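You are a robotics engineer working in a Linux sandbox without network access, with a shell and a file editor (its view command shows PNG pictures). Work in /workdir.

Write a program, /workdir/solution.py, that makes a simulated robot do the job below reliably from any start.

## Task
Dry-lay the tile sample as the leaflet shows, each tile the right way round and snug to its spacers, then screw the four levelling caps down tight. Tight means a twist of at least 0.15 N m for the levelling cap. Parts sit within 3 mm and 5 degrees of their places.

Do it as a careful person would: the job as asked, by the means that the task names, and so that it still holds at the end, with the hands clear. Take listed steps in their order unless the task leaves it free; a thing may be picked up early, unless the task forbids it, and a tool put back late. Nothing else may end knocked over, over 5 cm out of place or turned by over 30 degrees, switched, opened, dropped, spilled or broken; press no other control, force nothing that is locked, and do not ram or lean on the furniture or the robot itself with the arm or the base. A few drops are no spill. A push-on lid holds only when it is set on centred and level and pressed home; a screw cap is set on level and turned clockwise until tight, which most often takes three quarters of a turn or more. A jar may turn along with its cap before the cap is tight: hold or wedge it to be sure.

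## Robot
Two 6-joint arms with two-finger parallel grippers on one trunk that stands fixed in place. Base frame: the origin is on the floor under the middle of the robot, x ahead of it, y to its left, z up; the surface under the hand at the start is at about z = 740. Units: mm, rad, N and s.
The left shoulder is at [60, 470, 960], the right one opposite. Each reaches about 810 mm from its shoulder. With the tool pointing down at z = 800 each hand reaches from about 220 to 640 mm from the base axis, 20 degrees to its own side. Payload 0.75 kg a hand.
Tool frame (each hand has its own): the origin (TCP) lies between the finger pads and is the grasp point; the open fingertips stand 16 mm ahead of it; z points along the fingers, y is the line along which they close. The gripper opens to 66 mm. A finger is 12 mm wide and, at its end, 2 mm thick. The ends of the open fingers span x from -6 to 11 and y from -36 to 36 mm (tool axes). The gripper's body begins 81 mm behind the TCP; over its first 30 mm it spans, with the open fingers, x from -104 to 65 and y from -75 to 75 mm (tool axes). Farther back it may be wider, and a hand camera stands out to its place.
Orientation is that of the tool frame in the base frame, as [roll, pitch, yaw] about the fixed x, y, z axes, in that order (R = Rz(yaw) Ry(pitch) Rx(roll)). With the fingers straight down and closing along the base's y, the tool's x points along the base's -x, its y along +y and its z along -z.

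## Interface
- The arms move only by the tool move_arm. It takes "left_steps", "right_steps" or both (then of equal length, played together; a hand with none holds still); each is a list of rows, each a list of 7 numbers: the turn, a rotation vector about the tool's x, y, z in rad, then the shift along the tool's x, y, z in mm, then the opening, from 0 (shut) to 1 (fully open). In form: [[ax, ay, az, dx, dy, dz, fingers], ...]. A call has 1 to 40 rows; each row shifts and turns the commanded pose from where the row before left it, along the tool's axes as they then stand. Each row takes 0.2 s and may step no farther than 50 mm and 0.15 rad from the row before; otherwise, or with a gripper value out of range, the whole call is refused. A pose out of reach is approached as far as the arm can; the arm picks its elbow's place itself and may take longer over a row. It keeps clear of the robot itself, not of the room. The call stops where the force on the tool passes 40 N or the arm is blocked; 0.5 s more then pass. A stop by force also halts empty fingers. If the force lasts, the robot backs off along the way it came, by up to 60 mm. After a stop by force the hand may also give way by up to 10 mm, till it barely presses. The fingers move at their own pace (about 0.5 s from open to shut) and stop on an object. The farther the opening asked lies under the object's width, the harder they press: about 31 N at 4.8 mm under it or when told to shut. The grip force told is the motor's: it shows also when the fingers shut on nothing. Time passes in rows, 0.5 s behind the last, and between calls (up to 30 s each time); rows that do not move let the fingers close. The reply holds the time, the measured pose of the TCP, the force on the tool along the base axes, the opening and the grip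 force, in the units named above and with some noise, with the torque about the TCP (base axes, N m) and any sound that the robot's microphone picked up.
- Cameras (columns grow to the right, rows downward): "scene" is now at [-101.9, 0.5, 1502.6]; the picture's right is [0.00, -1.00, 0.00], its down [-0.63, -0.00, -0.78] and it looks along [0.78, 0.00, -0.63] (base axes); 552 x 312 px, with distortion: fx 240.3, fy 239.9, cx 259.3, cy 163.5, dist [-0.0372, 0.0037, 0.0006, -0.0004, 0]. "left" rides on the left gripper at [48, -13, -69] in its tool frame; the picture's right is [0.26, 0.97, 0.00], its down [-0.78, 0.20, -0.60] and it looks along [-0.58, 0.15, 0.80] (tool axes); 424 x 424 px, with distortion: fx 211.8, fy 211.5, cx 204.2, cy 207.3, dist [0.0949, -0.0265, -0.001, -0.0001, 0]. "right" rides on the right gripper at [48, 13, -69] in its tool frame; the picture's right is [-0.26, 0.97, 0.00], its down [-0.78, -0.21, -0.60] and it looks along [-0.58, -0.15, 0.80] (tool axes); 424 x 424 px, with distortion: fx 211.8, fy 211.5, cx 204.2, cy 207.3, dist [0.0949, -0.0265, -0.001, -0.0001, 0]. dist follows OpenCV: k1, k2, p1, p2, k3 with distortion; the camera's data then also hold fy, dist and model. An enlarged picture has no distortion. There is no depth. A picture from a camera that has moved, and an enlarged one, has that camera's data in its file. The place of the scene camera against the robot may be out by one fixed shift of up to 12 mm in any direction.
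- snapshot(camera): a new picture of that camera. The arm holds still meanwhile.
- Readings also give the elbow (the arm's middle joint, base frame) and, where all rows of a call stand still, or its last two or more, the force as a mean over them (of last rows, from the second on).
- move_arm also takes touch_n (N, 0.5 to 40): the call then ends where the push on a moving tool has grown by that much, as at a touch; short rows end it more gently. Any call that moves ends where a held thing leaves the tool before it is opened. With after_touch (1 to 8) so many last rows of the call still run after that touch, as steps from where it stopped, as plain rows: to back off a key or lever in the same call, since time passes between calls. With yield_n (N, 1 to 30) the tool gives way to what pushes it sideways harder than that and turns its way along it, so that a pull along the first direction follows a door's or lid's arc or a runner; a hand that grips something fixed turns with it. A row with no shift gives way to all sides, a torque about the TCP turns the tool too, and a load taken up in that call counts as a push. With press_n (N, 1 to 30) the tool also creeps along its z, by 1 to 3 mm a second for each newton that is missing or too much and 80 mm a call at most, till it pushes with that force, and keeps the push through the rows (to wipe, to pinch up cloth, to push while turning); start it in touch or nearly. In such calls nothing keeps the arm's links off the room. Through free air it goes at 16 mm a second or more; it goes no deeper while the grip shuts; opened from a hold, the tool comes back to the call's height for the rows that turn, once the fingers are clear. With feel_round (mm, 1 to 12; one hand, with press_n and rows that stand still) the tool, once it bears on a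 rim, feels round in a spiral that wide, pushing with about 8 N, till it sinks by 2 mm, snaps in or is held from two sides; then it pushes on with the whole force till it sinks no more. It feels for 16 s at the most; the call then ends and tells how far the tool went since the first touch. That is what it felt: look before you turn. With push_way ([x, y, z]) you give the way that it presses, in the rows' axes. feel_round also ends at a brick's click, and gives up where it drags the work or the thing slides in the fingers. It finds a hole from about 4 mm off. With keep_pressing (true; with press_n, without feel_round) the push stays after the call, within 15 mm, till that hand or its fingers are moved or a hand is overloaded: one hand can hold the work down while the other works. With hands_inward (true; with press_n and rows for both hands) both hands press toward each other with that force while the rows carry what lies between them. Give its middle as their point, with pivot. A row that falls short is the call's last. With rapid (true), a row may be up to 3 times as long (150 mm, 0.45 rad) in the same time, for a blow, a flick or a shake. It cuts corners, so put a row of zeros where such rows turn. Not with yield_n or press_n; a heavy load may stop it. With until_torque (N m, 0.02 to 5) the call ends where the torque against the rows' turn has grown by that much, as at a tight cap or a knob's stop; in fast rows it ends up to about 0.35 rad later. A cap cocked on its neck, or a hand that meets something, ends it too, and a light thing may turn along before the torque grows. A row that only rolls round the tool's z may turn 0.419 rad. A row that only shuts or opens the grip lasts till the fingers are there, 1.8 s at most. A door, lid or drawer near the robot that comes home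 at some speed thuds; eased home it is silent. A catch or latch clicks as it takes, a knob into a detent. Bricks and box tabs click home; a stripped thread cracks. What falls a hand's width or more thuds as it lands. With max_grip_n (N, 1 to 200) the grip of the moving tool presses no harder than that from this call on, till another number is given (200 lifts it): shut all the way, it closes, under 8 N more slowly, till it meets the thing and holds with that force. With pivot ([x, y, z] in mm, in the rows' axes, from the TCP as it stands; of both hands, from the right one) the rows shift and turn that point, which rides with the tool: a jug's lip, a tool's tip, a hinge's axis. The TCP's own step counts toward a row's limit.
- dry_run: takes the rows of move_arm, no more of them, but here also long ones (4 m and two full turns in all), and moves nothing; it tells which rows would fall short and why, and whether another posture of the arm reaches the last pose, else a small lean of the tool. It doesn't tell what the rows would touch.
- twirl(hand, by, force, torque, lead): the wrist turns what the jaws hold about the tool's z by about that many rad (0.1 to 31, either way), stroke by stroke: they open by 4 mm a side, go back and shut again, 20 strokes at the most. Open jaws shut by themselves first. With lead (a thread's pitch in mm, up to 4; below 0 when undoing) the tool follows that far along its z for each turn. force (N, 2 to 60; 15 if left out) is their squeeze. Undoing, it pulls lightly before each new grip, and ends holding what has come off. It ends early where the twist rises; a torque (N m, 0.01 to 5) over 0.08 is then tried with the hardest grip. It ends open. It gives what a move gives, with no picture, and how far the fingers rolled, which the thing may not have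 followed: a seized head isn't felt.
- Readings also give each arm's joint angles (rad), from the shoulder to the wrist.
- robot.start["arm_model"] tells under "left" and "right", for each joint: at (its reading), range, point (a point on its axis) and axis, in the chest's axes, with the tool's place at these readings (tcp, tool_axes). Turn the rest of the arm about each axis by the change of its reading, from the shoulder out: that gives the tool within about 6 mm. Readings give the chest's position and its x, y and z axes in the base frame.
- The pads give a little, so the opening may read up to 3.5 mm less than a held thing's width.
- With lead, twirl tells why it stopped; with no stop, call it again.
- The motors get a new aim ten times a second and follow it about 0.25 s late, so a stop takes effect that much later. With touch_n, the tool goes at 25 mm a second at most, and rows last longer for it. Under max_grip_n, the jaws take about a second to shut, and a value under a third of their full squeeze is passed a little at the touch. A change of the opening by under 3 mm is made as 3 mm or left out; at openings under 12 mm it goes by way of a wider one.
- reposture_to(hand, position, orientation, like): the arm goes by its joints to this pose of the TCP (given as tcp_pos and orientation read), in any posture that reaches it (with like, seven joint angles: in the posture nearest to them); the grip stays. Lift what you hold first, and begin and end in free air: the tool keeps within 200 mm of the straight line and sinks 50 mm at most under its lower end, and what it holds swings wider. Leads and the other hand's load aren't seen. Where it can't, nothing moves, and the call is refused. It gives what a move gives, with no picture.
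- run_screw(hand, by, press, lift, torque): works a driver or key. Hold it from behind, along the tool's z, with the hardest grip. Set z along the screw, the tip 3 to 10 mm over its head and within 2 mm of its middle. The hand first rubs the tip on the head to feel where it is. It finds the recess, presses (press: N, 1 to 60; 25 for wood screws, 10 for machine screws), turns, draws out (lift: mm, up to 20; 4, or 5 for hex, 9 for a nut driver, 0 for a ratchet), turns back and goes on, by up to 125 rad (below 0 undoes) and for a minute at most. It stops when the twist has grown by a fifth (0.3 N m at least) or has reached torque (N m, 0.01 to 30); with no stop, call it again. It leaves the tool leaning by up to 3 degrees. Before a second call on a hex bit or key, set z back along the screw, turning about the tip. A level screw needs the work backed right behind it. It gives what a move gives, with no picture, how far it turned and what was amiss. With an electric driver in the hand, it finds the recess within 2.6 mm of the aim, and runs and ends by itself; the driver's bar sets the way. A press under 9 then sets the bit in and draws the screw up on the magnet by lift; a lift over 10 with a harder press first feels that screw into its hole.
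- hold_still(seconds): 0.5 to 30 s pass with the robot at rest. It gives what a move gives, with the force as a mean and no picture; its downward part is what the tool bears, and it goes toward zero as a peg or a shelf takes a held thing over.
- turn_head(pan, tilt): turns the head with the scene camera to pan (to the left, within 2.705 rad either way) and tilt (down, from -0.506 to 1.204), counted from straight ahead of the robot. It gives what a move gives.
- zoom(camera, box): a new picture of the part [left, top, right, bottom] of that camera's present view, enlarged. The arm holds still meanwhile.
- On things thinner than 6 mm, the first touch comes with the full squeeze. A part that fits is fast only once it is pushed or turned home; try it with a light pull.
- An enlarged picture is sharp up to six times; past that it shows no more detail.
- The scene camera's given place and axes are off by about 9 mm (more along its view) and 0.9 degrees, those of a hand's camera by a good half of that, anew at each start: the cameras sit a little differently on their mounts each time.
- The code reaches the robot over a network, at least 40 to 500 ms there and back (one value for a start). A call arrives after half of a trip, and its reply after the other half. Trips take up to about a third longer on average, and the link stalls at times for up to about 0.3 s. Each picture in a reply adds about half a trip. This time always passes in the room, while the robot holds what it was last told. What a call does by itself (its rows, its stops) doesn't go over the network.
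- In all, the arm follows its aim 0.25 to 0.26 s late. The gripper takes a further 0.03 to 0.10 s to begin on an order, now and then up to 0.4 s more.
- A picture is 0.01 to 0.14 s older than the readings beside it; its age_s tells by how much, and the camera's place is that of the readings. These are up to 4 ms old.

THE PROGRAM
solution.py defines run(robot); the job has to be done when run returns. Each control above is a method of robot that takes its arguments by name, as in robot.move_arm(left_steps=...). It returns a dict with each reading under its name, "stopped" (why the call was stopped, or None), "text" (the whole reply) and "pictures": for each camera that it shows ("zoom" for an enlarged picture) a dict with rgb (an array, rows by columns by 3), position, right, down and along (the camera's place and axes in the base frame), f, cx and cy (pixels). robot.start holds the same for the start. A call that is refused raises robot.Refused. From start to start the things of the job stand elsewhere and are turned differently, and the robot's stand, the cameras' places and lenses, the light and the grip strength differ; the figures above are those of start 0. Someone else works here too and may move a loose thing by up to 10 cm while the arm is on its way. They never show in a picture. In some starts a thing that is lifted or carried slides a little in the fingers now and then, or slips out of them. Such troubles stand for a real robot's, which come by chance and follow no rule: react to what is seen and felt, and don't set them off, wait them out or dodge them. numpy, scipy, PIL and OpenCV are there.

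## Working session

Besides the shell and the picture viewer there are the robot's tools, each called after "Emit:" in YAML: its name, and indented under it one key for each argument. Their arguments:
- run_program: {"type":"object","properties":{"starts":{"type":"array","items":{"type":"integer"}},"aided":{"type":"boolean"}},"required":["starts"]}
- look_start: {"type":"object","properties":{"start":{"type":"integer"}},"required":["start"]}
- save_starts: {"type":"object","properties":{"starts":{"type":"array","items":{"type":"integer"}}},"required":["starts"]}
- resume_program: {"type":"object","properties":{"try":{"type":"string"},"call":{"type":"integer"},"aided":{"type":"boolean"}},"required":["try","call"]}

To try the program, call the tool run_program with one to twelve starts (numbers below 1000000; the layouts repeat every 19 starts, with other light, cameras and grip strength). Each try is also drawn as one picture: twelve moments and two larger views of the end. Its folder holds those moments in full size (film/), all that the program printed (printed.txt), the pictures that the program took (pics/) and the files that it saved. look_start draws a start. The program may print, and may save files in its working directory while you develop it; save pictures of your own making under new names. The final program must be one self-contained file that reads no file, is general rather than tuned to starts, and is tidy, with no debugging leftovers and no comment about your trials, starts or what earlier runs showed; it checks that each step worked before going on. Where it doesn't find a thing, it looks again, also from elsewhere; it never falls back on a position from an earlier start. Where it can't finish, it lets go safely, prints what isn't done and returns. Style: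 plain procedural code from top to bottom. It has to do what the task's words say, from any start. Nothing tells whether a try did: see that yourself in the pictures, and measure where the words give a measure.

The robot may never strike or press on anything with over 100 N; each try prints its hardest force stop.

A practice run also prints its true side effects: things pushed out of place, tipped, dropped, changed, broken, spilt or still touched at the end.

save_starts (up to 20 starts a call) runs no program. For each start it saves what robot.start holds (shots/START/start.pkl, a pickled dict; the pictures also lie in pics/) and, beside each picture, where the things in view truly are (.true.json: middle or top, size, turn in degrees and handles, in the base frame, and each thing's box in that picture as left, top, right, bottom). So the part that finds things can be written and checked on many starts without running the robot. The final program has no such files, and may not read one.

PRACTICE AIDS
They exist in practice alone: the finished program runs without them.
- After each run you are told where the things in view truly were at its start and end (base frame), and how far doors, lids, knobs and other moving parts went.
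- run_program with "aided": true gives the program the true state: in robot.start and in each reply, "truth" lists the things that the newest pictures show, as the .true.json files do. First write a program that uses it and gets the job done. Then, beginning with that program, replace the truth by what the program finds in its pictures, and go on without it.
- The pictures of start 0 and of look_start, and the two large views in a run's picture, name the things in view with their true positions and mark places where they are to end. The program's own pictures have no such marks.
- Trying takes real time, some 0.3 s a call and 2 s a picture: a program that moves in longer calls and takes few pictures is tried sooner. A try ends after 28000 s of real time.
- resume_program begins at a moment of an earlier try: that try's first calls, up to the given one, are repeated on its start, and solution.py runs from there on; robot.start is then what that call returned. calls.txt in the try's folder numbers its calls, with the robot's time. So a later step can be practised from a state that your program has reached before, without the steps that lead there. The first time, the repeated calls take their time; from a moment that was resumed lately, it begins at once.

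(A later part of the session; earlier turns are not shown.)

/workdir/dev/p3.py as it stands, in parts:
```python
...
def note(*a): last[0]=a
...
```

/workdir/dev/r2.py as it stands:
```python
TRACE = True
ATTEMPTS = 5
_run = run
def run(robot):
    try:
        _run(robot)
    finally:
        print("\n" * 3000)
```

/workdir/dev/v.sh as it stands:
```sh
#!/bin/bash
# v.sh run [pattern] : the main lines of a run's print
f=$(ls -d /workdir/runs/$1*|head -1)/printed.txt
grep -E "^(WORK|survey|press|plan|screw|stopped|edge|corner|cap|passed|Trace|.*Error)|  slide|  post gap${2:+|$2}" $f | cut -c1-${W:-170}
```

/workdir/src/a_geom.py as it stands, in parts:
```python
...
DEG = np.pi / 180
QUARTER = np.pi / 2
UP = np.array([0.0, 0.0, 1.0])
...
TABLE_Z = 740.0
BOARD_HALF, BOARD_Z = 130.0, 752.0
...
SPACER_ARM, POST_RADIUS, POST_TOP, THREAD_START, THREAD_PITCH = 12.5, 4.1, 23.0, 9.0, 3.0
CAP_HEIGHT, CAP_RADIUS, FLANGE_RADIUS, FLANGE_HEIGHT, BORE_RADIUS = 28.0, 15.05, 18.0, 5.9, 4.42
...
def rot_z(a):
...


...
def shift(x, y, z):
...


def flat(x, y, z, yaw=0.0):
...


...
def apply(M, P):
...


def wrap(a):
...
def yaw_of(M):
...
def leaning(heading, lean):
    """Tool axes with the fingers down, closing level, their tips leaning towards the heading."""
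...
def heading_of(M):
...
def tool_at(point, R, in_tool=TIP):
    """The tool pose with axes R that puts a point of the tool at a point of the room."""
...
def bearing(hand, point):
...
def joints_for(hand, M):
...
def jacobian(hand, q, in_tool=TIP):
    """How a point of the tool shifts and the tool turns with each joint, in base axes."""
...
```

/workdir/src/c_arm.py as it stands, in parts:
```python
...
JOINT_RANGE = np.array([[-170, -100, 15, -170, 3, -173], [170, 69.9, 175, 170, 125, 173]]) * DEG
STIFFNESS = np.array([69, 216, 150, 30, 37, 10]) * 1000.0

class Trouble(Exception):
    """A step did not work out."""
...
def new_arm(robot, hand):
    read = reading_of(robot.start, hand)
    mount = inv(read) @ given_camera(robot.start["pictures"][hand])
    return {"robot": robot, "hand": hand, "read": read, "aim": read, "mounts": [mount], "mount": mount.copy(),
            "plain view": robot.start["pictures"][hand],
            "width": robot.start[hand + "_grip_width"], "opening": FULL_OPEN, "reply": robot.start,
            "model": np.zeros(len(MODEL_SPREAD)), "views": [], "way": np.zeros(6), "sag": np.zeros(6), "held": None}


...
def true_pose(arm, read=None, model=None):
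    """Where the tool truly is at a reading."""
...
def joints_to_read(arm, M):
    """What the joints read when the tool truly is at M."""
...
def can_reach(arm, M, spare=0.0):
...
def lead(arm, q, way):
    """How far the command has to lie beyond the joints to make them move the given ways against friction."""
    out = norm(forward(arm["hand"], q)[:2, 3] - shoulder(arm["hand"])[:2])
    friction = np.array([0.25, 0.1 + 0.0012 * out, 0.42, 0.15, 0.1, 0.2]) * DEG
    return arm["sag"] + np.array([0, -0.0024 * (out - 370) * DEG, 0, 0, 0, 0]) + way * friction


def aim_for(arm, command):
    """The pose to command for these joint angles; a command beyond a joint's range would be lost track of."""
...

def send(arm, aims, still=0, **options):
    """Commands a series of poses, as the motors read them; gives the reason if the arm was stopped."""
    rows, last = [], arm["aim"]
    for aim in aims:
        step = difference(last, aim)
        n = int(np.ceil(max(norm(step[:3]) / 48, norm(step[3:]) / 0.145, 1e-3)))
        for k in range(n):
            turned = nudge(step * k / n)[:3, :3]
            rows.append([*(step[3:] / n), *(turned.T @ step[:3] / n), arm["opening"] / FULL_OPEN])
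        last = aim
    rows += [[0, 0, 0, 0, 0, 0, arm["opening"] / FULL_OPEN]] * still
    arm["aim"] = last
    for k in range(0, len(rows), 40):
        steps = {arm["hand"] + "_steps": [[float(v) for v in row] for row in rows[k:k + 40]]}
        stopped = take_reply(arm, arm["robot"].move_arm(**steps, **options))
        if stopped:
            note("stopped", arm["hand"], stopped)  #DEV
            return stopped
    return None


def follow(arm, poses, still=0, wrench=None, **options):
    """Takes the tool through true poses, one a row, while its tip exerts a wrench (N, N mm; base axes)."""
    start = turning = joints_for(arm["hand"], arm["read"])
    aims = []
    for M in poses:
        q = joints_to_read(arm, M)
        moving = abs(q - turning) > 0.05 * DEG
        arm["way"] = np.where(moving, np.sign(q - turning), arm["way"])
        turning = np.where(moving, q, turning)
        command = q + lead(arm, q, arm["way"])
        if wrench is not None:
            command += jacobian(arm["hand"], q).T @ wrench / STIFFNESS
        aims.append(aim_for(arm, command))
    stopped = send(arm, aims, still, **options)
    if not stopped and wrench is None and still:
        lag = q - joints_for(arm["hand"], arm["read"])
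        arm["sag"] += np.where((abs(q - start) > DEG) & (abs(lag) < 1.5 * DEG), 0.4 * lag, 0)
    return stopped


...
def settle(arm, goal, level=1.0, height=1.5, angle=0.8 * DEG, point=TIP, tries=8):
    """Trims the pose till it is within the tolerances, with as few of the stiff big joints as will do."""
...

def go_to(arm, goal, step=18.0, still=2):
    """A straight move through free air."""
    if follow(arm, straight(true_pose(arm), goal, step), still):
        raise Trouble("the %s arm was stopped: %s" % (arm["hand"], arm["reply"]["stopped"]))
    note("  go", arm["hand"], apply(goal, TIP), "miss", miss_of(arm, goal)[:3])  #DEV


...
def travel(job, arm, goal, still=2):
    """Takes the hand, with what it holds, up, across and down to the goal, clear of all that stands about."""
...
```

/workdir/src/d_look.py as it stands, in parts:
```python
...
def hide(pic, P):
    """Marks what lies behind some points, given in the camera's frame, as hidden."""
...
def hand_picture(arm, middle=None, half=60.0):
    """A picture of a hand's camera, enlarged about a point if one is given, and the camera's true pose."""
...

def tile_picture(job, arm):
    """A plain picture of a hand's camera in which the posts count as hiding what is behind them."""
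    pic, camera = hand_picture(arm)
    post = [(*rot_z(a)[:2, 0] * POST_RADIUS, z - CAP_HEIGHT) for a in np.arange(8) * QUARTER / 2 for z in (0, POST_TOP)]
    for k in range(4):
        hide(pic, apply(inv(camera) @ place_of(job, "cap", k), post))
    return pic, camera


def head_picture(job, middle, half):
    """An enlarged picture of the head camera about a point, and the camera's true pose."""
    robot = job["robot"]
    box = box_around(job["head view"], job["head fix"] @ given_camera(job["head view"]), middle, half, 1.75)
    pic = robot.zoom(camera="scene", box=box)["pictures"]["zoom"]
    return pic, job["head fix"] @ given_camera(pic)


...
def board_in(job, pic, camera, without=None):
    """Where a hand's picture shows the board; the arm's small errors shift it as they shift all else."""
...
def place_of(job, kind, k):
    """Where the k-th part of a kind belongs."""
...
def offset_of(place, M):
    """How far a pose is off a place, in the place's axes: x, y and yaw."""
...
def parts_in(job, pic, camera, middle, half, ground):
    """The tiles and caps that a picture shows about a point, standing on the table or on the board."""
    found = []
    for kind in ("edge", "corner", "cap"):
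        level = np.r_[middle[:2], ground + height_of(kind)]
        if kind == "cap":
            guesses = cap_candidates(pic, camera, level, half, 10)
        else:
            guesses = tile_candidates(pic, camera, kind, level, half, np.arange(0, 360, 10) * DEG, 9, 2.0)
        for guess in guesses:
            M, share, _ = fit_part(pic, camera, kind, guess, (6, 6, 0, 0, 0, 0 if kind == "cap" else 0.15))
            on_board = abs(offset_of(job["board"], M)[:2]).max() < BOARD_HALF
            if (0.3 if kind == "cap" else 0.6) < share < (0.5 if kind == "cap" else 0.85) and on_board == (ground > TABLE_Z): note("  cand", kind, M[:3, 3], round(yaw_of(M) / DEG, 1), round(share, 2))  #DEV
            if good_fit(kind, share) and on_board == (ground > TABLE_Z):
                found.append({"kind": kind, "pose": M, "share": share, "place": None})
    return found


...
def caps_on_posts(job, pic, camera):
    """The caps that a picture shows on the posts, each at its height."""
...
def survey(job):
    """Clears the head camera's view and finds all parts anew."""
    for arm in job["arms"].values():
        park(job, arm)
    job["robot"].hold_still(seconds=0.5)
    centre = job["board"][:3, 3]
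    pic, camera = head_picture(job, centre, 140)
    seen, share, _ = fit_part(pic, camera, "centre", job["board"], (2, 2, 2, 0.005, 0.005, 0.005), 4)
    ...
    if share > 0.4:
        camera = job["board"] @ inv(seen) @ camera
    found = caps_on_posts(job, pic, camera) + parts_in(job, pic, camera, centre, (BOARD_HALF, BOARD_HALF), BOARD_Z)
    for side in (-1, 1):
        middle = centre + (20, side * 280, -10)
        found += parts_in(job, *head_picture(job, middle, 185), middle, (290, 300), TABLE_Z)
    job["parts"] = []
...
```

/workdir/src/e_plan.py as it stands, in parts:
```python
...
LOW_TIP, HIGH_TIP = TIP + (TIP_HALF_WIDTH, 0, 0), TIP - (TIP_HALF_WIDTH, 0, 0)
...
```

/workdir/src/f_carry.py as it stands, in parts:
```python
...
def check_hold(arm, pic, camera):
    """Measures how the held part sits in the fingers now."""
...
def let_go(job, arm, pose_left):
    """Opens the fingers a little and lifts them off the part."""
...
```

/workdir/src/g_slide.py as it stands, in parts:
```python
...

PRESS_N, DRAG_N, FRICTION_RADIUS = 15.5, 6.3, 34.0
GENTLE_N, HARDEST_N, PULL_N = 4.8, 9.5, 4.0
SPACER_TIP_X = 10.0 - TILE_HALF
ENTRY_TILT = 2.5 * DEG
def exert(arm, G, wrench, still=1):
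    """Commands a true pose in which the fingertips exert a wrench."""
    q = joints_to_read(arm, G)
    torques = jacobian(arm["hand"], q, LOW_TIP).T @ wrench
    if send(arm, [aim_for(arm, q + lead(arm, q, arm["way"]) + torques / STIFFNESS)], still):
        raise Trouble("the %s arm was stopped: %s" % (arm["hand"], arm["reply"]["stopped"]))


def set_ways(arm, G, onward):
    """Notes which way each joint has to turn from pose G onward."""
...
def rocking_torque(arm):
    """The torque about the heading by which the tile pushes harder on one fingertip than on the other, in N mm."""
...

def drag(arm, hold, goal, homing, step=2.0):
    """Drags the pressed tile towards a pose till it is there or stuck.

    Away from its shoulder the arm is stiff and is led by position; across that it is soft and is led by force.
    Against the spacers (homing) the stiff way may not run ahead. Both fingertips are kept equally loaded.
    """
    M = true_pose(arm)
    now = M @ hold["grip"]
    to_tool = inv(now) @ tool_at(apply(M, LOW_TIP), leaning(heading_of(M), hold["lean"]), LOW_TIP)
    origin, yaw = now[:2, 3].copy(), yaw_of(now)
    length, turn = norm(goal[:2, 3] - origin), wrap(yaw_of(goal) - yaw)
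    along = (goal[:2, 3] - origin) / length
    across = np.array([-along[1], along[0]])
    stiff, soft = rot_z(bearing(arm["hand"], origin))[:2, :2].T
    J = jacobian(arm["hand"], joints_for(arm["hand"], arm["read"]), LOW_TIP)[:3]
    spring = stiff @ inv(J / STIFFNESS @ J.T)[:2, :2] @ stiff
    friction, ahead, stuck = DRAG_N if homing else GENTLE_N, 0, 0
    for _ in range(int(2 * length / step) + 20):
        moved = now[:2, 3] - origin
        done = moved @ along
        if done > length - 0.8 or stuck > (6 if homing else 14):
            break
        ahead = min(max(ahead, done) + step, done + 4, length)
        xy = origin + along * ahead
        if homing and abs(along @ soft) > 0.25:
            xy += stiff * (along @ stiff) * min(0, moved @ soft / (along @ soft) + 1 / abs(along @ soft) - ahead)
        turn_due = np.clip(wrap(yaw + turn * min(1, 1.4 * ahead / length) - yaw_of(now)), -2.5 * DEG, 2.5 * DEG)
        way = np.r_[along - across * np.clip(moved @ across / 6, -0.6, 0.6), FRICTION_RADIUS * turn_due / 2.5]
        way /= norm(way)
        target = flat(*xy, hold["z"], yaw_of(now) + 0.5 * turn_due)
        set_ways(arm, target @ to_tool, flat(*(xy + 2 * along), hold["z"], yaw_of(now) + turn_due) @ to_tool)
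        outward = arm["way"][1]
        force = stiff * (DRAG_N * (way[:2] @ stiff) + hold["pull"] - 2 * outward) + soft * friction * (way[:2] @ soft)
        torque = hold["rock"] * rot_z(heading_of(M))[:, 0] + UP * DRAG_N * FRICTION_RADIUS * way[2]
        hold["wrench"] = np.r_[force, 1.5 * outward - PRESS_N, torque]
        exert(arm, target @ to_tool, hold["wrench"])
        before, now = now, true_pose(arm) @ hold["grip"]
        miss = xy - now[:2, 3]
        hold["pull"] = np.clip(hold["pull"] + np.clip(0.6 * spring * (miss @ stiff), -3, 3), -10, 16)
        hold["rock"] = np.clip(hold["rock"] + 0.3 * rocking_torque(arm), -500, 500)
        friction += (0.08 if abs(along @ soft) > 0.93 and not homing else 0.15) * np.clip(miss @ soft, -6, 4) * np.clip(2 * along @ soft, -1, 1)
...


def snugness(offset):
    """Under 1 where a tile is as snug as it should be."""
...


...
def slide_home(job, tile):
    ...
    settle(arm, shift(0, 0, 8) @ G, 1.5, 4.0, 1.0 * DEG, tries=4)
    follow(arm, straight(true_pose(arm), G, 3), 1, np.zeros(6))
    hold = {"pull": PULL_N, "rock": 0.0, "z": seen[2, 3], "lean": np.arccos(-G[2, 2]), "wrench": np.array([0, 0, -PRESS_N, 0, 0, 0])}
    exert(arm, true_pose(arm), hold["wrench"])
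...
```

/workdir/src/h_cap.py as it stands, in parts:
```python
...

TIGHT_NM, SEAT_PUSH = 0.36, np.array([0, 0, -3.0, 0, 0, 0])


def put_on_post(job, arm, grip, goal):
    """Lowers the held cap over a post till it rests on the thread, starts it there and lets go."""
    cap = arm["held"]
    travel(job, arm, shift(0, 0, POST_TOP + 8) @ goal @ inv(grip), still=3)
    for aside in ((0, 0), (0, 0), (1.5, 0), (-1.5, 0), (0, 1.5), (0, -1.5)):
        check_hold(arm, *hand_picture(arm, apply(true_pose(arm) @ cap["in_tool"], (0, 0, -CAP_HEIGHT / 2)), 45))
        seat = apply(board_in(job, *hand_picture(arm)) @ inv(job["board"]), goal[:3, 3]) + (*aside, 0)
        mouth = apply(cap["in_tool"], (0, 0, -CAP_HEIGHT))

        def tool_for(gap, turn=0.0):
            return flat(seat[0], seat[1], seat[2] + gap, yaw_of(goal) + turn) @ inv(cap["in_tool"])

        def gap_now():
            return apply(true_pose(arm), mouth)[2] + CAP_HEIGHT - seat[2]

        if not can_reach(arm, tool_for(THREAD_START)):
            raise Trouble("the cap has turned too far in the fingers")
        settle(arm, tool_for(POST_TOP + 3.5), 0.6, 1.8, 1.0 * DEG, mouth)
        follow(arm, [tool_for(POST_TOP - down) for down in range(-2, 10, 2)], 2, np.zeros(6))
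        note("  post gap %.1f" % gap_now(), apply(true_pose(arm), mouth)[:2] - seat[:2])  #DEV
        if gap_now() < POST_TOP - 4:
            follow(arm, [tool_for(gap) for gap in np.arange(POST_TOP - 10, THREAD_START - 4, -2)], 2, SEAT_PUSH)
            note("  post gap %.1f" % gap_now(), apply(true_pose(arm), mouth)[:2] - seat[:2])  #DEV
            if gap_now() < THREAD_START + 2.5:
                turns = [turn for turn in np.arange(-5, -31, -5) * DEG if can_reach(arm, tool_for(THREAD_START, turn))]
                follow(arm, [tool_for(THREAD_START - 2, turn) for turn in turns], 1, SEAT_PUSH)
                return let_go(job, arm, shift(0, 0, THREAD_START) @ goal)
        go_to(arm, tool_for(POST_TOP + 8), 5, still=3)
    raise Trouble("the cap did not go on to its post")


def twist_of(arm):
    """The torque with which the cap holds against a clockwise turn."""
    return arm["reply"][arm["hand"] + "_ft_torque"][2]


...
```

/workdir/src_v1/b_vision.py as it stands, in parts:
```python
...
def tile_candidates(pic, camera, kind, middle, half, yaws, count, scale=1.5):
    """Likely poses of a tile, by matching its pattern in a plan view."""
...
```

```bash
cd /workdir && rm -rf src_v2 && cp -r src src_v2 && python3 - <<'EOF'
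import re
def sub(path, old, new, count=1):
    s=open(path).read(); assert old in s, (path, old); open(path,'w').write(s.replace(old,new,count))
c='src/c_arm.py'
sub(c,'STIFFNESS = np.array([69, 216, 150, 30, 37, 10]) * 1000.0','STIFFNESS = np.array([69, 220, 197, 75, 110, 10]) * 1000.0')
sub(c,', "way": np.zeros(6), "sag": np.zeros(6), "held": None}',', "way": np.zeros(6), "held": None}')
sub(c,'''    return arm["sag"] + np.array([0, -0.0024 * (out - 370) * DEG, 0, 0, 0, 0]) + way * friction''',
'''    return np.array([0, 0.06 - 0.0024 * out, -0.68, 0, -0.12, 0]) * DEG + way * friction''')
sub(c,'"""How far the command has to lie beyond the joints to make them move the given ways against friction."""','"""How far the command has to lie beyond the joints to move them the given ways against friction and weight."""')
sub(c,'''    start = turning = joints_for(arm["hand"], arm["read"])
''','''    turning = joints_for(arm["hand"], arm["read"])
''')
sub(c,'''def follow(arm, poses, still=0, wrench=None, **options):''','''def follow(arm, poses, still=0, wrench=np.zeros(6)):''')
sub(c,'''        command = q + lead(arm, q, arm["way"])
        if wrench is not None:
            command += jacobian(arm["hand"], q).T @ wrench / STIFFNESS
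        aims.append(aim_for(arm, command))
    stopped = send(arm, aims, still, **options)
    if not stopped and wrench is None and still:
        lag = q - joints_for(arm["hand"], arm["read"])
        arm["sag"] += np.where((abs(q - start) > DEG) & (abs(lag) < 1.5 * DEG), 0.4 * lag, 0)
    return stopped
''','''        aims.append(aim_for(arm, q + lead(arm, q, arm["way"]) + jacobian(arm["hand"], q).T @ wrench / STIFFNESS))
    return send(arm, aims, still)
''')
sub(c,'def send(arm, aims, still=0, **options):','def send(arm, aims, still=0):')
sub(c,'arm["robot"].move_arm(**steps, **options)','arm["robot"].move_arm(**steps)')
sub(c,'''def go_to(arm, goal''','''def sink(arm, depth):
    """Lowers a settled tool slowly; joints that hardly have to move keep their trim."""
    q = joints_for(arm["hand"], arm["read"])
    dq = joints_to_read(arm, shift(0, 0, -depth) @ true_pose(arm)) - q
    way = np.where(abs(dq) > 0.04 * depth * DEG, np.sign(dq), arm["way"])
    command = joints_for(arm["hand"], arm["aim"]) + 0.9 * (lead(arm, q, way) - lead(arm, q, arm["way"]))
    arm["way"] = way
    return send(arm, [aim_for(arm, command + t * dq) for t in np.linspace(0, 1, int(depth / 1.5) + 1)], still=2)


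def go_to(arm, goal''')
for f in ('src/f_carry.py','src/g_slide.py','src/h_cap.py'):
    s=open(f).read(); s=s.replace(', np.zeros(6))',')'); open(f,'w').write(s)

g='src/g_slide.py'
s=open(g).read()
a=s.index('def drag('); b=s.index('def snugness')
s=s[:a]+'''def drag(arm, hold, goal, homing, step=2.0):
    """Drags the pressed tile towards a pose till it is there or stuck.

    To and from its shoulder the arm is stiff, and is led by position; across that it is soft, and is led by
    the force that steers the sliding tile. Both fingertips are kept equally loaded.
    """
    M = true_pose(arm)
    now = M @ hold["grip"]
    to_tool = inv(now) @ tool_at(apply(M, LOW_TIP), leaning(heading_of(M), hold["lean"]), LOW_TIP)
    origin, yaw = now[:2, 3].copy(), yaw_of(now)
    length, turn = norm(goal[:2, 3] - origin), wrap(yaw_of(goal) - yaw)
    along = (goal[:2, 3] - origin) / length
    radial, tangential = rot_z(bearing(arm["hand"], origin))[:2, :2].T
    stiff, soft = radial * np.copysign(1, along @ radial), tangential * np.copysign(1, along @ tangential)
    sideways = along @ stiff < 0.4
    friction, lag, stuck = DRAG_N - 1.2 * sideways, hold["lag"], 0
    for _ in range(int(2 * length / step) + 16):
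        moved = now[:2, 3] - origin
        left = length - moved @ along
        if left < 0.7 or stuck > (10 if sideways else 5):
            break
        way = along * (moved @ along + 7) - moved
        way += stiff * max(0, (0 if sideways else 0.4) * norm(way) - way @ stiff)
        way /= norm(way)
        xy = now[:2, 3] + way * min(step, left)
        turn_due = np.clip(wrap(yaw + turn * min(1, 1.4 * (length - left + step) / length) - yaw_of(now)), -2.5 * DEG, 2.5 * DEG)
        share = np.r_[way, FRICTION_RADIUS * turn_due / 2.5]
        share /= norm(share)
        target = flat(*(xy + lag * radial), hold["z"], yaw_of(now) + 0.5 * turn_due)
        set_ways(arm, target @ to_tool, flat(*(target[:2, 3] + 2 * along), hold["z"], yaw_of(now) + turn_due) @ to_tool)
        force = stiff * DRAG_N * (share[:2] @ stiff) + soft * friction * (share[:2] @ soft)
        torque = hold["rock"] * rot_z(heading_of(M))[:, 0] + UP * DRAG_N * FRICTION_RADIUS * share[2]
        hold["wrench"] = np.r_[force, -PRESS_N, torque]
        exert(arm, target @ to_tool, hold["wrench"])
        before, now = now, true_pose(arm) @ hold["grip"]
        went, miss = now[:2, 3] - before[:2, 3], xy - now[:2, 3]
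        lag = np.clip(lag + 0.6 * miss @ radial, -6, 6)
        behind = miss @ soft if sideways else ((went @ stiff) * (way @ soft) - (went @ soft) * (way @ stiff)) * np.sign(way @ soft)
        friction = np.clip(friction + (0.25 if homing else 0.14) * np.clip(behind, -6, 2), 3, HARDEST_N)
        hold["rock"] = np.clip(hold["rock"] + 0.3 * rocking_torque(arm), -500, 500)
        stuck = stuck + 1 if norm(went) < 0.3 else 0
        if TRACE: B = rot_z(bearing(arm["hand"], now[:3, 3])).T; note("     at", offset_of(hold["place"], now) * [1, 1, 57.3], "lag %.1f fr %.1f" % (lag, friction), "F", B @ arm["reply"][arm["hand"] + "_force"], "ur %.2f" % (way @ radial), "rock %.0f %.0f roll %.2f" % (hold["rock"], rocking_torque(arm), true_pose(arm)[2, 1] / DEG))  #DEV
    if not (stuck or homing):
        hold["lag"] = np.clip((hold["lag"] + lag) / 3, -2, 2)


'''+s[b:]
s=s.replace('''PRESS_N, DRAG_N, FRICTION_RADIUS = 15.5, 6.3, 34.0
GENTLE_N, HARDEST_N, PULL_N = 4.8, 9.5, 4.0
''','''PRESS_N, DRAG_N, HARDEST_N, FRICTION_RADIUS = 16.0, 6.0, 9.5, 34.0
''')
s=s.replace('''"""Commands a true pose in which the fingertips exert a wrench."""''','''"""Commands a true pose in which the fingertips exert a wrench; pressing down eases the joints' friction."""''')
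s=s.replace('q + lead(arm, q, arm["way"]) + torques','q + lead(arm, q, 0.72 * arm["way"]) + torques')
s=s.replace('{"pull": PULL_N, "rock"','{"lag": 0.0, "rock"')
open(g,'w').write(s)

d='src/d_look.py'
sub(d,'''def tile_picture(job, arm):
    """A plain picture of a hand's camera in which the posts count as hiding what is behind them."""
    pic, camera = hand_picture(arm)
    post = [(*rot_z(a)[:2, 0] * POST_RADIUS, z - CAP_HEIGHT) for a in np.arange(8) * QUARTER / 2 for z in (0, POST_TOP)]
    for k in range(4):
        hide(pic, apply(inv(camera) @ place_of(job, "cap", k), post))
    return pic, camera
''','''def upright_outline(radius, low, high):
    return [(*rot_z(a)[:2, 0] * radius, z) for a in np.arange(12) * QUARTER / 3 for z in (low, high)]


def hide_caps(pic, camera, poses):
    for M in poses:
        hide(pic, apply(inv(camera) @ M, upright_outline(FLANGE_RADIUS, -CAP_HEIGHT, 0)))


def tile_picture(job, arm):
    """A plain picture of a hand's camera in which posts and caps count as hiding what is behind them."""
    pic, camera = hand_picture(arm)
    for k in range(4):
        hide(pic, apply(inv(camera) @ place_of(job, "cap", k), upright_outline(POST_RADIUS, -CAP_HEIGHT, POST_TOP - CAP_HEIGHT)))
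    hide_caps(pic, camera, [true_pose(arm) @ part["in_tool"] if part is arm["held"] else part["pose"] for part in job["parts"]
                            if part["kind"] == "cap" and (part is arm["held"] or part["place"] is not None)])
    return pic, camera
''')
sub(d,'''    pic = robot.zoom(camera="scene", box=box)["pictures"]["zoom"]
    return pic, job''','''    pic = robot.zoom(camera="scene", box=box)["pictures"]["zoom"]
    return dict(pic, hidden=np.zeros(pic["rgb"].shape[:2], np.uint8)), job''')
sub(d,'''            guesses = tile_candidates(pic, camera, kind, level, half, np.arange(0, 360, 10) * DEG, 9, 2.0)
''','''            guesses = tile_candidates(pic, camera, kind, level, half, np.arange(0, 360, 10) * DEG, 9, 2.0)
            guesses += [place_of(job, kind, k) for k in range(4) if ground > TABLE_Z]
''')
sub(d,'''    found = caps_on_posts(job, pic, camera) + parts_in(job, pic, camera, centre, (BOARD_HALF, BOARD_HALF), BOARD_Z)
''','''    found = caps_on_posts(job, pic, camera)
    hide_caps(pic, camera, [cap["pose"] for cap in found])
    found += parts_in(job, pic, camera, centre, (BOARD_HALF, BOARD_HALF), BOARD_Z)
''')

h='src/h_cap.py'
s=open(h).read()
a=s.index('def put_on_post'); b=s.index('def twist_of')
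s=s[:a]+'''def put_on_post(job, arm, grip, goal):
    """Lowers the held cap over a post till it rests on the thread, starts it there and lets go."""
    cap = arm["held"]
    travel(job, arm, shift(0, 0, POST_TOP + 7) @ goal @ inv(grip), still=3)
    for aside in SEARCH:
        check_hold(arm, *hand_picture(arm, apply(true_pose(arm) @ cap["in_tool"], (0, 0, -CAP_HEIGHT / 2)), 45))
        seat = apply(board_in(job, *tile_picture(job, arm)) @ inv(job["board"]), apply(goal, (*aside, 0)))
        mouth = apply(cap["in_tool"], (0, 0, -CAP_HEIGHT))

        def tool_for(gap, turn=0.0):
            return flat(seat[0], seat[1], seat[2] + gap, yaw_of(goal) + turn) @ inv(cap["in_tool"])

        def gap_now():
            return apply(true_pose(arm), mouth)[2] + CAP_HEIGHT - seat[2]

        if not can_reach(arm, tool_for(THREAD_START)):
            raise Trouble("the cap has turned too far in the fingers")
        settle(arm, tool_for(POST_TOP + 3), 0.45, 1.5, 1.0 * DEG, mouth, tries=10)
        note("  post over %.1f" % gap_now(), (apply(true_pose(arm), mouth) - seat) @ goal[:3, :2], aside)  #DEV
        sink(arm, gap_now() - POST_TOP + 9)
        note("  post gap %.1f" % gap_now(), (apply(true_pose(arm), mouth) - seat) @ goal[:3, :2])  #DEV
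        if gap_now() < POST_TOP - 4:
            follow(arm, [tool_for(gap) for gap in np.arange(POST_TOP - 10, THREAD_START - 4, -2)], 2, SEAT_PUSH)
            note("  post gap %.1f" % gap_now(), (apply(true_pose(arm), mouth) - seat) @ goal[:3, :2])  #DEV
            if gap_now() < THREAD_START + 2.5:
                turns = [turn for turn in np.arange(-5, -31, -5) * DEG if can_reach(arm, tool_for(THREAD_START, turn))]
                follow(arm, [tool_for(THREAD_START - 2, turn) for turn in turns], 1, SEAT_PUSH)
                return let_go(job, arm, shift(0, 0, THREAD_START) @ goal)
        go_to(arm, tool_for(POST_TOP + 7), 5, still=3)
    raise Trouble("the cap did not go on to its post")


'''+s[b:]
s=s.replace('''TIGHT_NM, SEAT_PUSH = 0.36, np.array([0, 0, -3.0, 0, 0, 0])
''','''TIGHT_NM, SEAT_PUSH = 0.36, np.array([0, 0, -3.0, 0, 0, 0])
SEARCH = [(0, 0), (0, 0)] + [tuple(r * rot_z(a * DEG)[:2, 0]) for r in (1.3, 2.4) for a in (0, 180, 60, 240, 120, 300)]
''')
open(h,'w').write(s)
EOF
grep -n '"sag"' src/*.py; ./build.sh dev/r2.py
```

```text
(no output)
```

Emit:
run_program:
  starts: [0,7]
  aided: true

```text
start 0: the program ran to its end; ended at 2363 s after 1363 calls; force stops 0; side effects: none; picture: runs/032_start0/film.png
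truly, at the start (base frame, mm): edge tile middle [435.0, 218.0, 748.0], turned 168.0 degrees; corner tile middle [401.0, 310.0, 748.0], turned 108.0 degrees; edge tile middle [408.0, -304.0, 748.0], turned 94.0 degrees; corner tile middle [421.0, -198.0, 748.0], turned 124.0 degrees; edge tile middle [672.0, 394.0, 748.0], turned -53.0 degrees; corner tile middle [533.0, 260.0, 748.0], turned -163.0 degrees; edge tile middle [546.0, -146.0, 748.0], turned 166.0 degrees; corner tile middle [488.0, -306.0, 748.0], turned 93.0 degrees; levelling cap middle [700.0, 286.0, 754.0], turned -130.0 degrees; levelling cap middle [625.0, 209.0, 754.0], turned 114.0 degrees; levelling cap middle [558.0, -285.0, 754.0], turned 114.0 degrees; levelling cap middle [657.0, -233.0, 754.0], turned -34.0 degrees
truly, at the end (base frame, mm): edge tile middle [601.0, 20.0, 760.0], turned -90.0 degrees; corner tile middle [601.0, 81.0, 760.0], turned -1.0 degrees; edge tile middle [479.0, 20.0, 760.0], turned 90.0 degrees; corner tile middle [479.0, -41.0, 760.0], turned 180.0 degrees; edge tile middle [540.0, 80.0, 760.0], turned 0.0 degrees; corner tile middle [480.0, 81.0, 760.0], turned 90.0 degrees; edge tile middle [540.0, -41.0, 760.0], turned 180.0 degrees; corner tile middle [601.0, -41.0, 760.0], turned -90.0 degrees; levelling cap middle [509.0, -11.0, 791.0], turned 173.0 degrees; levelling cap middle [571.0, 50.0, 782.0], turned 100.0 degrees; levelling cap middle [510.0, 50.0, 782.0], turned 61.0 degrees; levelling cap middle [570.0, -11.0, 782.0], turned 21.0 degrees

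start 7: the program ran to its end; ended at 1546 s after 1008 calls; force stops 0; side effects: none; picture: runs/032_start7/film.png
truly, at the start (base frame, mm): edge tile middle [368.0, 139.0, 748.0], turned -114.0 degrees; corner tile middle [400.0, 303.0, 748.0], turned 13.0 degrees; edge tile middle [375.0, -381.0, 748.0], turned -158.0 degrees; corner tile middle [372.0, -196.0, 748.0], turned 177.0 degrees; edge tile middle [568.0, 351.0, 748.0], turned -150.0 degrees; corner tile middle [539.0, 162.0, 748.0], turned -178.0 degrees; edge tile middle [510.0, -211.0, 748.0], turned -94.0 degrees; corner tile middle [479.0, -375.0, 748.0], turned -48.0 degrees; levelling cap middle [603.0, 276.0, 754.0], turned 172.0 degrees; levelling cap middle [642.0, 174.0, 754.0], turned -117.0 degrees; levelling cap middle [610.0, -242.0, 754.0], turned 82.0 degrees; levelling cap middle [598.0, -330.0, 754.0], turned 47.0 degrees
truly, at the end (base frame, mm): edge tile middle [490.0, 31.0, 760.0], turned 0.0 degrees; corner tile middle [551.0, 30.0, 760.0], turned 0.0 degrees; edge tile middle [490.0, -91.0, 760.0], turned 180.0 degrees; corner tile middle [429.0, -91.0, 760.0], turned 180.0 degrees; edge tile middle [429.0, -30.0, 760.0], turned 89.0 degrees; corner tile middle [429.0, 30.0, 760.0], turned 90.0 degrees; edge tile middle [551.0, -30.0, 760.0], turned -88.0 degrees; corner tile middle [551.0, -92.0, 760.0], turned -89.0 degrees; levelling cap middle [521.0, 0.0, 782.0], turned 99.0 degrees; levelling cap middle [642.0, 174.0, 754.0], turned -117.0 degrees; levelling cap middle [460.0, 0.0, 791.0], turned 115.0 degrees; levelling cap middle [520.0, -61.0, 782.0], turned 47.0 degrees
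```

```bash
cd /workdir; W=150 dev/v.sh 032_start0 "  post over" | sed 's/e0(.*\(c[0-9](\)/.. \1/' | awk 'NR<=215'
```

```text
survey EEEEKKKKCCCC min share 1.00
survey EEEEKKKKCCCC min share 1.00
WORK ('edge', 0) 1
plan edge 0 cost 45.5 of 43.2 left arrives [422.97 209.34]
press plan left ([(42, -20, 13, -16, 6)], 0) cost 48.0
  slide edge 0 [ 9.61 90.07 -2.62] slip [-0.58  0.27  0.72] rim 8 room 71 t 197 [17.29 90.07 -2.5 ]
  slide edge 0 [16.52 90.18 -2.69] slip [-1.    0.21  0.92] rim 8 room 50 t 204 [17.54 65.2  -2.69]
  slide edge 0 [18.18 64.94 -3.12] slip [-1.22  0.49  1.53] rim 9 room 36 t 227 [18.58 45.   -3.12]
  slide edge 0 [20.62 46.34 -4.09] slip [-0.82  1.01  2.23] rim 9 room 18 t 246 [18.55 21.43 -3.16]
  slide edge 0 [19.39 22.06 -3.83] slip [-0.26  1.37  3.01] rim 10 room 9 t 272 [17.55  8.18 -2.83]
  slide edge 0 [17.51  6.02 -4.74] slip [-0.37  1.68  3.43] rim 10 room 11 t 288 [24.35  4.52 -3.41]
survey EEEEKKKKCCCC min share 1.00 e0(17.5 5.3 -4.8)
WORK ('edge', 0) 2
press plan left ([(42, 0, 43, -8, 0)], 0) cost 27.4
  slide edge 0 [18.3   4.83 -4.6 ] slip [-1.2   0.53 -0.02] rim 6 room 6 t 318 [29.   3.5 -2.5]
  slide edge 0 [27.37  4.3  -3.03] slip [-1.55  0.77 -0.3 ] rim 7 room 10 t 327 [16.53  3.5  -2.5 ]
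  slide edge 0 [17.99  5.99  4.83] slip [-1.25  5.2   6.81] rim 9 room 11 t 334 [23.29  1.42  3.71]
  slide edge 0 [20.37 -1.44 -2.55] slip [-2.08  1.1  -0.19] rim 7 room 10 t 339 [16.29  3.5  -2.5 ]
  slide edge 0 [18.74  4.21 -9.95] slip [-1.42  2.91 -7.81] rim 8 room 11 t 343 [25.73  3.73 -4.88]
  slide edge 0 [21.01  2.73 -1.07] slip [-4.03  1.3  -2.96] rim 7 room 11 t 347 [15.54  3.5  -2.5 ]
  slide edge 0 [17.75  2.23 -1.63] slip [-3.36  1.23 -2.94] rim 7 room 6 t 351 [ 7.81  1.16 -2.5 ]
  slide edge 0 [ 8.59  1.97 -2.42] slip [-1.17  1.8  -3.35] rim 7 room 3 t 359 [ 7.09 -2.25 -2.5 ]
  slide edge 0 [10.28 -2.53 -2.46] slip [-0.16  1.66 -4.4 ] rim 7 room 1 t 376 [ 6.35 -1.75 -1.48]
survey EEEEKKKKCCCC min share 1.00 e0(10.1 -2.4 -2.7)
WORK ('edge', 0) 3
press plan left ([(42, 0, 50, 0, 0)], 0) cost 19.3
  slide edge 0 [10.39 -2.65 -2.7 ] slip [-0.03  0.13 -0.07] rim 8 room 3 t 408 [-2.5   0.    0.81]
  slide edge 0 [-0.37  0.04 -0.03] slip [ 1.55  0.29 -1.13] rim 8 room 4 t 416 snug
survey EEEEKKKKCCCC min share 1.00 e0(-0.0 -0.1 -0.1)
WORK ('edge', 1) 1
plan edge 1 cost 26.4 of 6.5 left arrives [661.42 384.  ]
press plan left ([(30, -12, 50, 0, 0)], 0) cost 4.2
  slide edge 1 [23.5   1.6  -2.49] slip [-0.79  0.66 -0.28] rim 9 room 20 t 478 [16.26  3.5  -2.5 ]
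  slide edge 1 [14.55  1.93 -2.51] slip [-0.38  0.75 -0.36] rim 9 room 13 t 484 [ 8.24  0.7  -2.5 ]
  slide edge 1 [ 8.81 -0.11 -2.75] slip [-0.25  0.96 -0.38] rim 9 room 14 t 491 [ 7.31 -2.42 -2.5 ]
  slide edge 1 [ 7.73 -1.91 -3.05] slip [ 0.54  1.64 -0.61] rim 8 room 6 t 493 [-2.5   0.    0.92]
  slide edge 1 [ 1.41 -2.2  -3.51] slip [ 5.98  3.62 -4.78] rim 4 room 10 t 514 [8.   0.   1.05]
  slide edge 1 [ 7.69 -0.83 -0.12] slip [ 4.79  2.3  -5.22] rim 5 room 1 t 518 [-2.5   0.    0.04]
  slide edge 1 [ 4.68 -0.96 -0.99] slip [12.03  3.99 -4.97] rim -2 room 2 t 536 [ 0.72 -0.43 -0.28]
survey EEEEKKKKCCCC min share 1.00 e0(-0.0 -0.1 -0.1) e1(4.3 -1.1 -1.1)
WORK ('edge', 1) 2
press plan left ([(35, -6, 50, 0, 0)], 0) cost 4.5
  slide edge 1 [ 4.1  -1.22 -1.07] slip [ 0.86 -0.91  0.24] rim 10 room 5 t 565 [-2.5   0.    0.32]
  slide edge 1 [ 0.05 -1.1  -1.  ] slip [ 3.8   0.45 -0.81] rim 6 room 2 t 580 [-2.5  0.   0.3]
  slide edge 1 [-0.23 -0.83 -0.3 ] slip [ 5.09  0.57 -1.67] rim 5 room 1 t 595 [-2.5   0.    0.09]
  slide edge 1 [-0.22 -0.8  -0.38] slip [ 5.67  1.07 -3.21] rim 4 room 0 t 611 snug
survey EEEEKKKKCCCC min share 0.99 e0(-0.0 -0.1 -0.1) e1(-0.3 -0.6 -0.2)
WORK ('edge', 3) 1
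plan edge 3 cost 9.3 of 8.8 right arrives [ 533.57 -156.1 ]
press plan right ([(35, 6, 50, 0, 0)], 0) cost 3.8
  slide edge 3 [12.58 -8.45  2.16] slip [-0.64  1.09  0.16] rim 10 room 20 t 676 [17.07 -8.45  2.5 ]
  slide edge 3 [18.67 -8.65  2.19] slip [-0.61  0.86  0.52] rim 10 room 19 t 679 [16.11 -3.5   2.5 ]
  slide edge 3 [15.86 -3.88  2.04] slip [-0.94  0.97  0.64] rim 10 room 12 t 684 [ 8.01 -0.95  2.5 ]
  slide edge 3 [ 9.21 -0.9   1.86] slip [-0.88  0.35  0.65] rim 10 room 12 t 690 [7.71 1.96 2.5 ]
  slide edge 3 [7.68 1.93 2.63] slip [-0.11  0.04  1.51] rim 10 room 4 t 693 [-2.5   0.   -0.79]
  slide edge 3 [1.23 1.57 2.91] slip [ 5.06 -1.3   6.28] rim 4 room 8 t 712 [ 8.    0.   -0.87]
  slide edge 3 [ 8.05  0.22 -0.51] slip [ 5.05 -1.27  6.87] rim 4 room 1 t 716 [ 1.05  0.07 -0.07]
  slide edge 3 [ 4.49  0.3  -0.57] slip [ 7.96 -1.8   7.81] rim 1 room -0 t 727 [ 0.5   0.13 -0.15]
survey EEEEKKKKCCCC min share 0.99 e0(-0.0 -0.1 -0.1) e1(-0.3 -0.6 -0.2) e3(4.1 0.3 -0.5)
WORK ('edge', 3) 2
press plan right ([(30, 6, 50, 0, 0)], 0) cost 3.6
  slide edge 3 [ 4.12  0.15 -0.6 ] slip [0.41 0.41 0.38] rim 9 room 4 t 757 [-2.5   0.    0.18]
  slide edge 3 [-0.32  0.56 -0.15] slip [ 2.81 -0.25  0.39] rim 9 room 2 t 770 snug
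survey EEEEKKKKCCCC min share 0.99 e0(-0.0 -0.1 -0.1) e1(-0.3 -0.6 -0.2) e3(-0.2 0.5 -0.1)
WORK ('edge', 2) 1
plan edge 2 cost 12.3 of 5.9 right arrives [ 395.03 -314.2 ]
press plan left ([(30, 6, 50, 0, 0)], 0) cost 3.3
  slide edge 2 [23.85  1.66 -3.04] slip [ 1.07 -0.93 -0.3 ] rim 9 room 19 t 850 [16.54  3.5  -2.5 ]
  slide edge 2 [17.1   3.39 -3.  ] slip [ 0.81 -1.13 -0.58] rim 8 room 11 t 858 [ 8.48  0.44 -2.5 ]
  slide edge 2 [ 8.8   2.04 -3.02] slip [ 1.42 -0.98 -0.79] rim 8 room 8 t 874 [ 7.3  -2.57 -2.5 ]
  slide edge 2 [ 7.86 -1.95 -3.21] slip [ 1.86  0.28 -0.99] rim 9 room 3 t 878 [-2.5   0.    0.96]
  slide edge 2 [-0.51  0.24 -0.63] slip [ 2.91  0.4  -2.53] rim 8 room 3 t 887 snug
survey EEEEKKKKCCCC min share 0.99 e0(-0.0 -0.1 -0.1) e1(-0.3 -0.6 -0.2) e2(-0.3 0.1 -0.4) e3(-0.2 0.5 -0.1)
WORK ('corner', 0) 1
plan corner 0 cost 27.1 of 24.1 left arrives [390.06 301.32]
press plan left ([(39, -6, 43, 0, 0)], 0) cost 6.9
  slide corner 0 [ 6.04 31.29  0.12] slip [-1.12  0.99  0.03] rim 11 room 26 t 954 [ 6.05 17.29  0.05]
  slide corner 0 [ 6.78 15.94 -0.15] slip [-0.51  1.06 -0.45] rim 11 room 13 t 968 [ 1.1   3.14 -0.05]
  slide corner 0 [ 0.1   1.6  -1.12] slip [-0.73  1.25 -0.94] rim 10 room 7 t 982 [-0.76 -3.1   0.  ]
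  slide corner 0 [ 0.3  -0.45 -1.32] slip [-1.62  3.72 -2.79] rim 8 room 5 t 998 [-3.06 -1.47  0.  ]
  slide corner 0 [-0.34 -0.32 -1.03] slip [ 1.54  4.45 -3.66] rim 6 room 2 t 1001 snug
survey EEEEKKKKCCCC min share 0.99 .. c0(0.5 -0.6 -0.9)
WORK ('corner', 3) 1
plan corner 3 cost 38.4 of 30.9 right arrives [ 475.52 -316.64]
press plan right ([(42, 6, 43, 0, 0)], 0) cost 10.7
  slide corner 3 [31.92  7.23  0.57] slip [0.57 1.03 0.32] rim 12 room 26 t 1081 [17.93  6.72  0.26]
  slide corner 3 [15.87  7.12  0.53] slip [0.44 0.79 0.99] rim 12 room 11 t 1097 [3.18 1.2  0.17]
  slide corner 3 [ 0.58 -1.13 -0.35] slip [2.38 2.23 0.98] rim 10 room 4 t 1122 [-3.09 -1.94  0.  ]
  slide corner 3 [-0.31 -0.04  1.32] slip [5.74 1.09 3.23] rim 6 room 0 t 1136 [-2.68 -2.41  0.  ]
survey EEEEKKKKCCCC min share 0.99 .. c3(-0.9 0.9 1.7)
WORK ('corner', 3) 2
press plan right ([(42, 0, 43, 0, 0)], 0) cost 10.1
  slide corner 3 [-0.43  0.24  1.61] slip [0.32 1.04 0.36] rim 11 room 15 t 1166 [6.57 7.24 0.  ]
  slide corner 3 [12.32 12.74 -0.71] slip [-0.23  0.8   0.96] rim 11 room 11 t 1184 [ 2.58  2.68 -0.24]
  slide corner 3 [ 0.39  0.26 -0.54] slip [-0.51  1.31  1.4 ] rim 10 room 5 t 1199 snug
survey EEEEKKKKCCCC min share 0.99 .. c3(0.0 0.8 -0.3)
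WORK ('corner', 1) 1
plan corner 1 cost 10.0 of 9.6 left arrives [521.41 251.24]
press plan left ([(23, 0, 50, 0, 0)], 0) cost 1.3
  slide corner 1 [ 4.03 10.96 -0.3 ] slip [-0.37  0.88  0.04] rim 10 room 35 t 1258 [-1.11 -2.06 -0.02]
  slide corner 1 [-0.32 -0.44 -0.25] slip [-0.18  1.8  -0.25] rim 9 room 33 t 1270 snug
survey EEEEKKKKCCCC min share 0.99 .. c3(-
WORK ('corner', 2) 1
plan corner 2 cost 9.7 of 9.7 right arrives [ 408.58 -207.45]
press plan right ([(23, 0, 50, 0, 0)], 0) cost 1.3
  slide corner 2 [14.01  4.47  0.39] slip [-0.28  0.09  0.48] rim 10 room 38 t 1332 [ 0.77 -0.07  0.09]
  slide corner 2 [ 1.93 -0.63 -0.48] slip [-0.56 -0.15  0.43] rim 10 room 36 t 1342 [-3.1 -1.3  0. ]
  slide corner 2 [-0.03 -0.63 -0.79] slip [2.71 1.73 0.46] rim 7 room 32 t 1350 snug
survey EEEEKKKKCCCC min share 0.99 .. c2(-
WORK ('cap', 0) 1
plan cap 0 cost 19.8 of 19.5 left arrives [613.78 199.43]
  post over 25.3 [-0.26 -0.36] (0, 0)
  post gap 22.3 [ 2.35 -0.03]
  post over 27.1 [-0.06  1.82] (0, 0)
  post gap 22.2 [0.84 1.48]
  post over 27.3 [ 0.07 -0.35] (np.float64(1.3), np.float64(0.0))
  post gap 10.9 [-1.29  0.72]
  post gap 9.5 [-1.26  0.55]
screw 0 left gap 9.0 stroke 90 lean 35
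survey EEEEKKKKCCCC min share 0.98 .. c2(-0
WORK ('cap', 3) 1
plan cap 3 cost 28.2 of 26.6 right arrives [ 645.22 -244.01]
  post over 25.1 [-0.34 -0.  ] (0, 0)
  post gap 21.5 [0.9  0.33]
  post over 26.2 [-0.71  0.13] (0, 0)
  post gap 16.2 [-0.01  0.42]
  post gap 9.6 [-0.3   0.39]
screw 3 right gap 9.0 stroke 70 lean 40
survey EEEEKKKKCCCC min share 0.98 .. c2(-0.
WORK ('cap', 1) 1
plan cap 1 cost 28.8 of 13.9 right arrives [ 545.57 -295.57]
  post over 25.3 [-0.32  0.14] (0, 0)
  post gap 17.9 [0.55 0.2 ]
  post gap 12.2 [ 0.17 -0.03]
  post over 26.9 [0.17 0.07] (0, 0)
  post gap 23.7 [2.66 0.1 ]
  post over 27.3 [-0.11 -0.24] (np.float64(1.3), np.float64(0.0))
  post gap 21.2 [1.09 0.38]
  post over 26.0 [-0.04  0.33] (np.float64(-1.3), np.float64(1.5920408388915593e-16))
  post gap 13.8 [-0.02  0.36]
  post gap 9.7 [ 0.91 -0.02]
screw 1 left gap 9.0 stroke 90 lean 15
cap 1: the cap does not sit on its post
survey EEEEKKKKCCCC min share 0.99 .. c2(-0.
WORK ('cap', 1) 2
screw 1 left gap 9.0 stroke 90 lean 15
survey EEEEKKKKCCCC min share 0.99 .. c2(-0.
WORK ('cap', 2) 1
plan cap 2 cost 41.2 of 15.2 left arrives [689.39 276.43]
  post over 25.8 [-0.47  1.4 ] (0, 0)
  post gap 12.1 [-0.87  0.52]
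  post gap 8.6 [-0.59  0.17]
screw 2 right gap 9.0 stroke 90 lean 23
cap 2: the cap does not sit on its post
survey EEEEKKKKCCCC min share 0.99 .. c2(-0.
WORK ('cap', 2) 2
screw 2 right gap 9.0 stroke 90 lean 23
cap 2: the cap does not sit on its post
survey EEEEKKKKCCCC min share 0.99 .. c2(-0.
WORK ('cap', 2) 3
screw 2 right gap 9.1 stroke 90 lean 23
cap 2: the cap does not sit on its post
survey EEEEKKKKCCCC min share 0.99 .. c2(-0.
WORK ('cap', 2) 4
screw 2 right gap 9.1 stroke 90 lean 23
cap 2: the cap does not sit on its post
survey EEEEKKKKCCCC min share 0.99 .. c2(-0.
WORK ('cap', 2) 5
screw 2 right gap 9.1 stroke 90 lean 23
cap 2: the cap does not sit on its post
survey EEEEKKKKCCCC min share 0.99 .. c2(-0.
passed [('cap', 0), ('cap', 1), ('cap', 3), ('corner', 0), ('corner', 1), ('corner', 2), ('corner', 3), ('edge', 0), ('edge', 1), ('edge', 2), ('edge'
```

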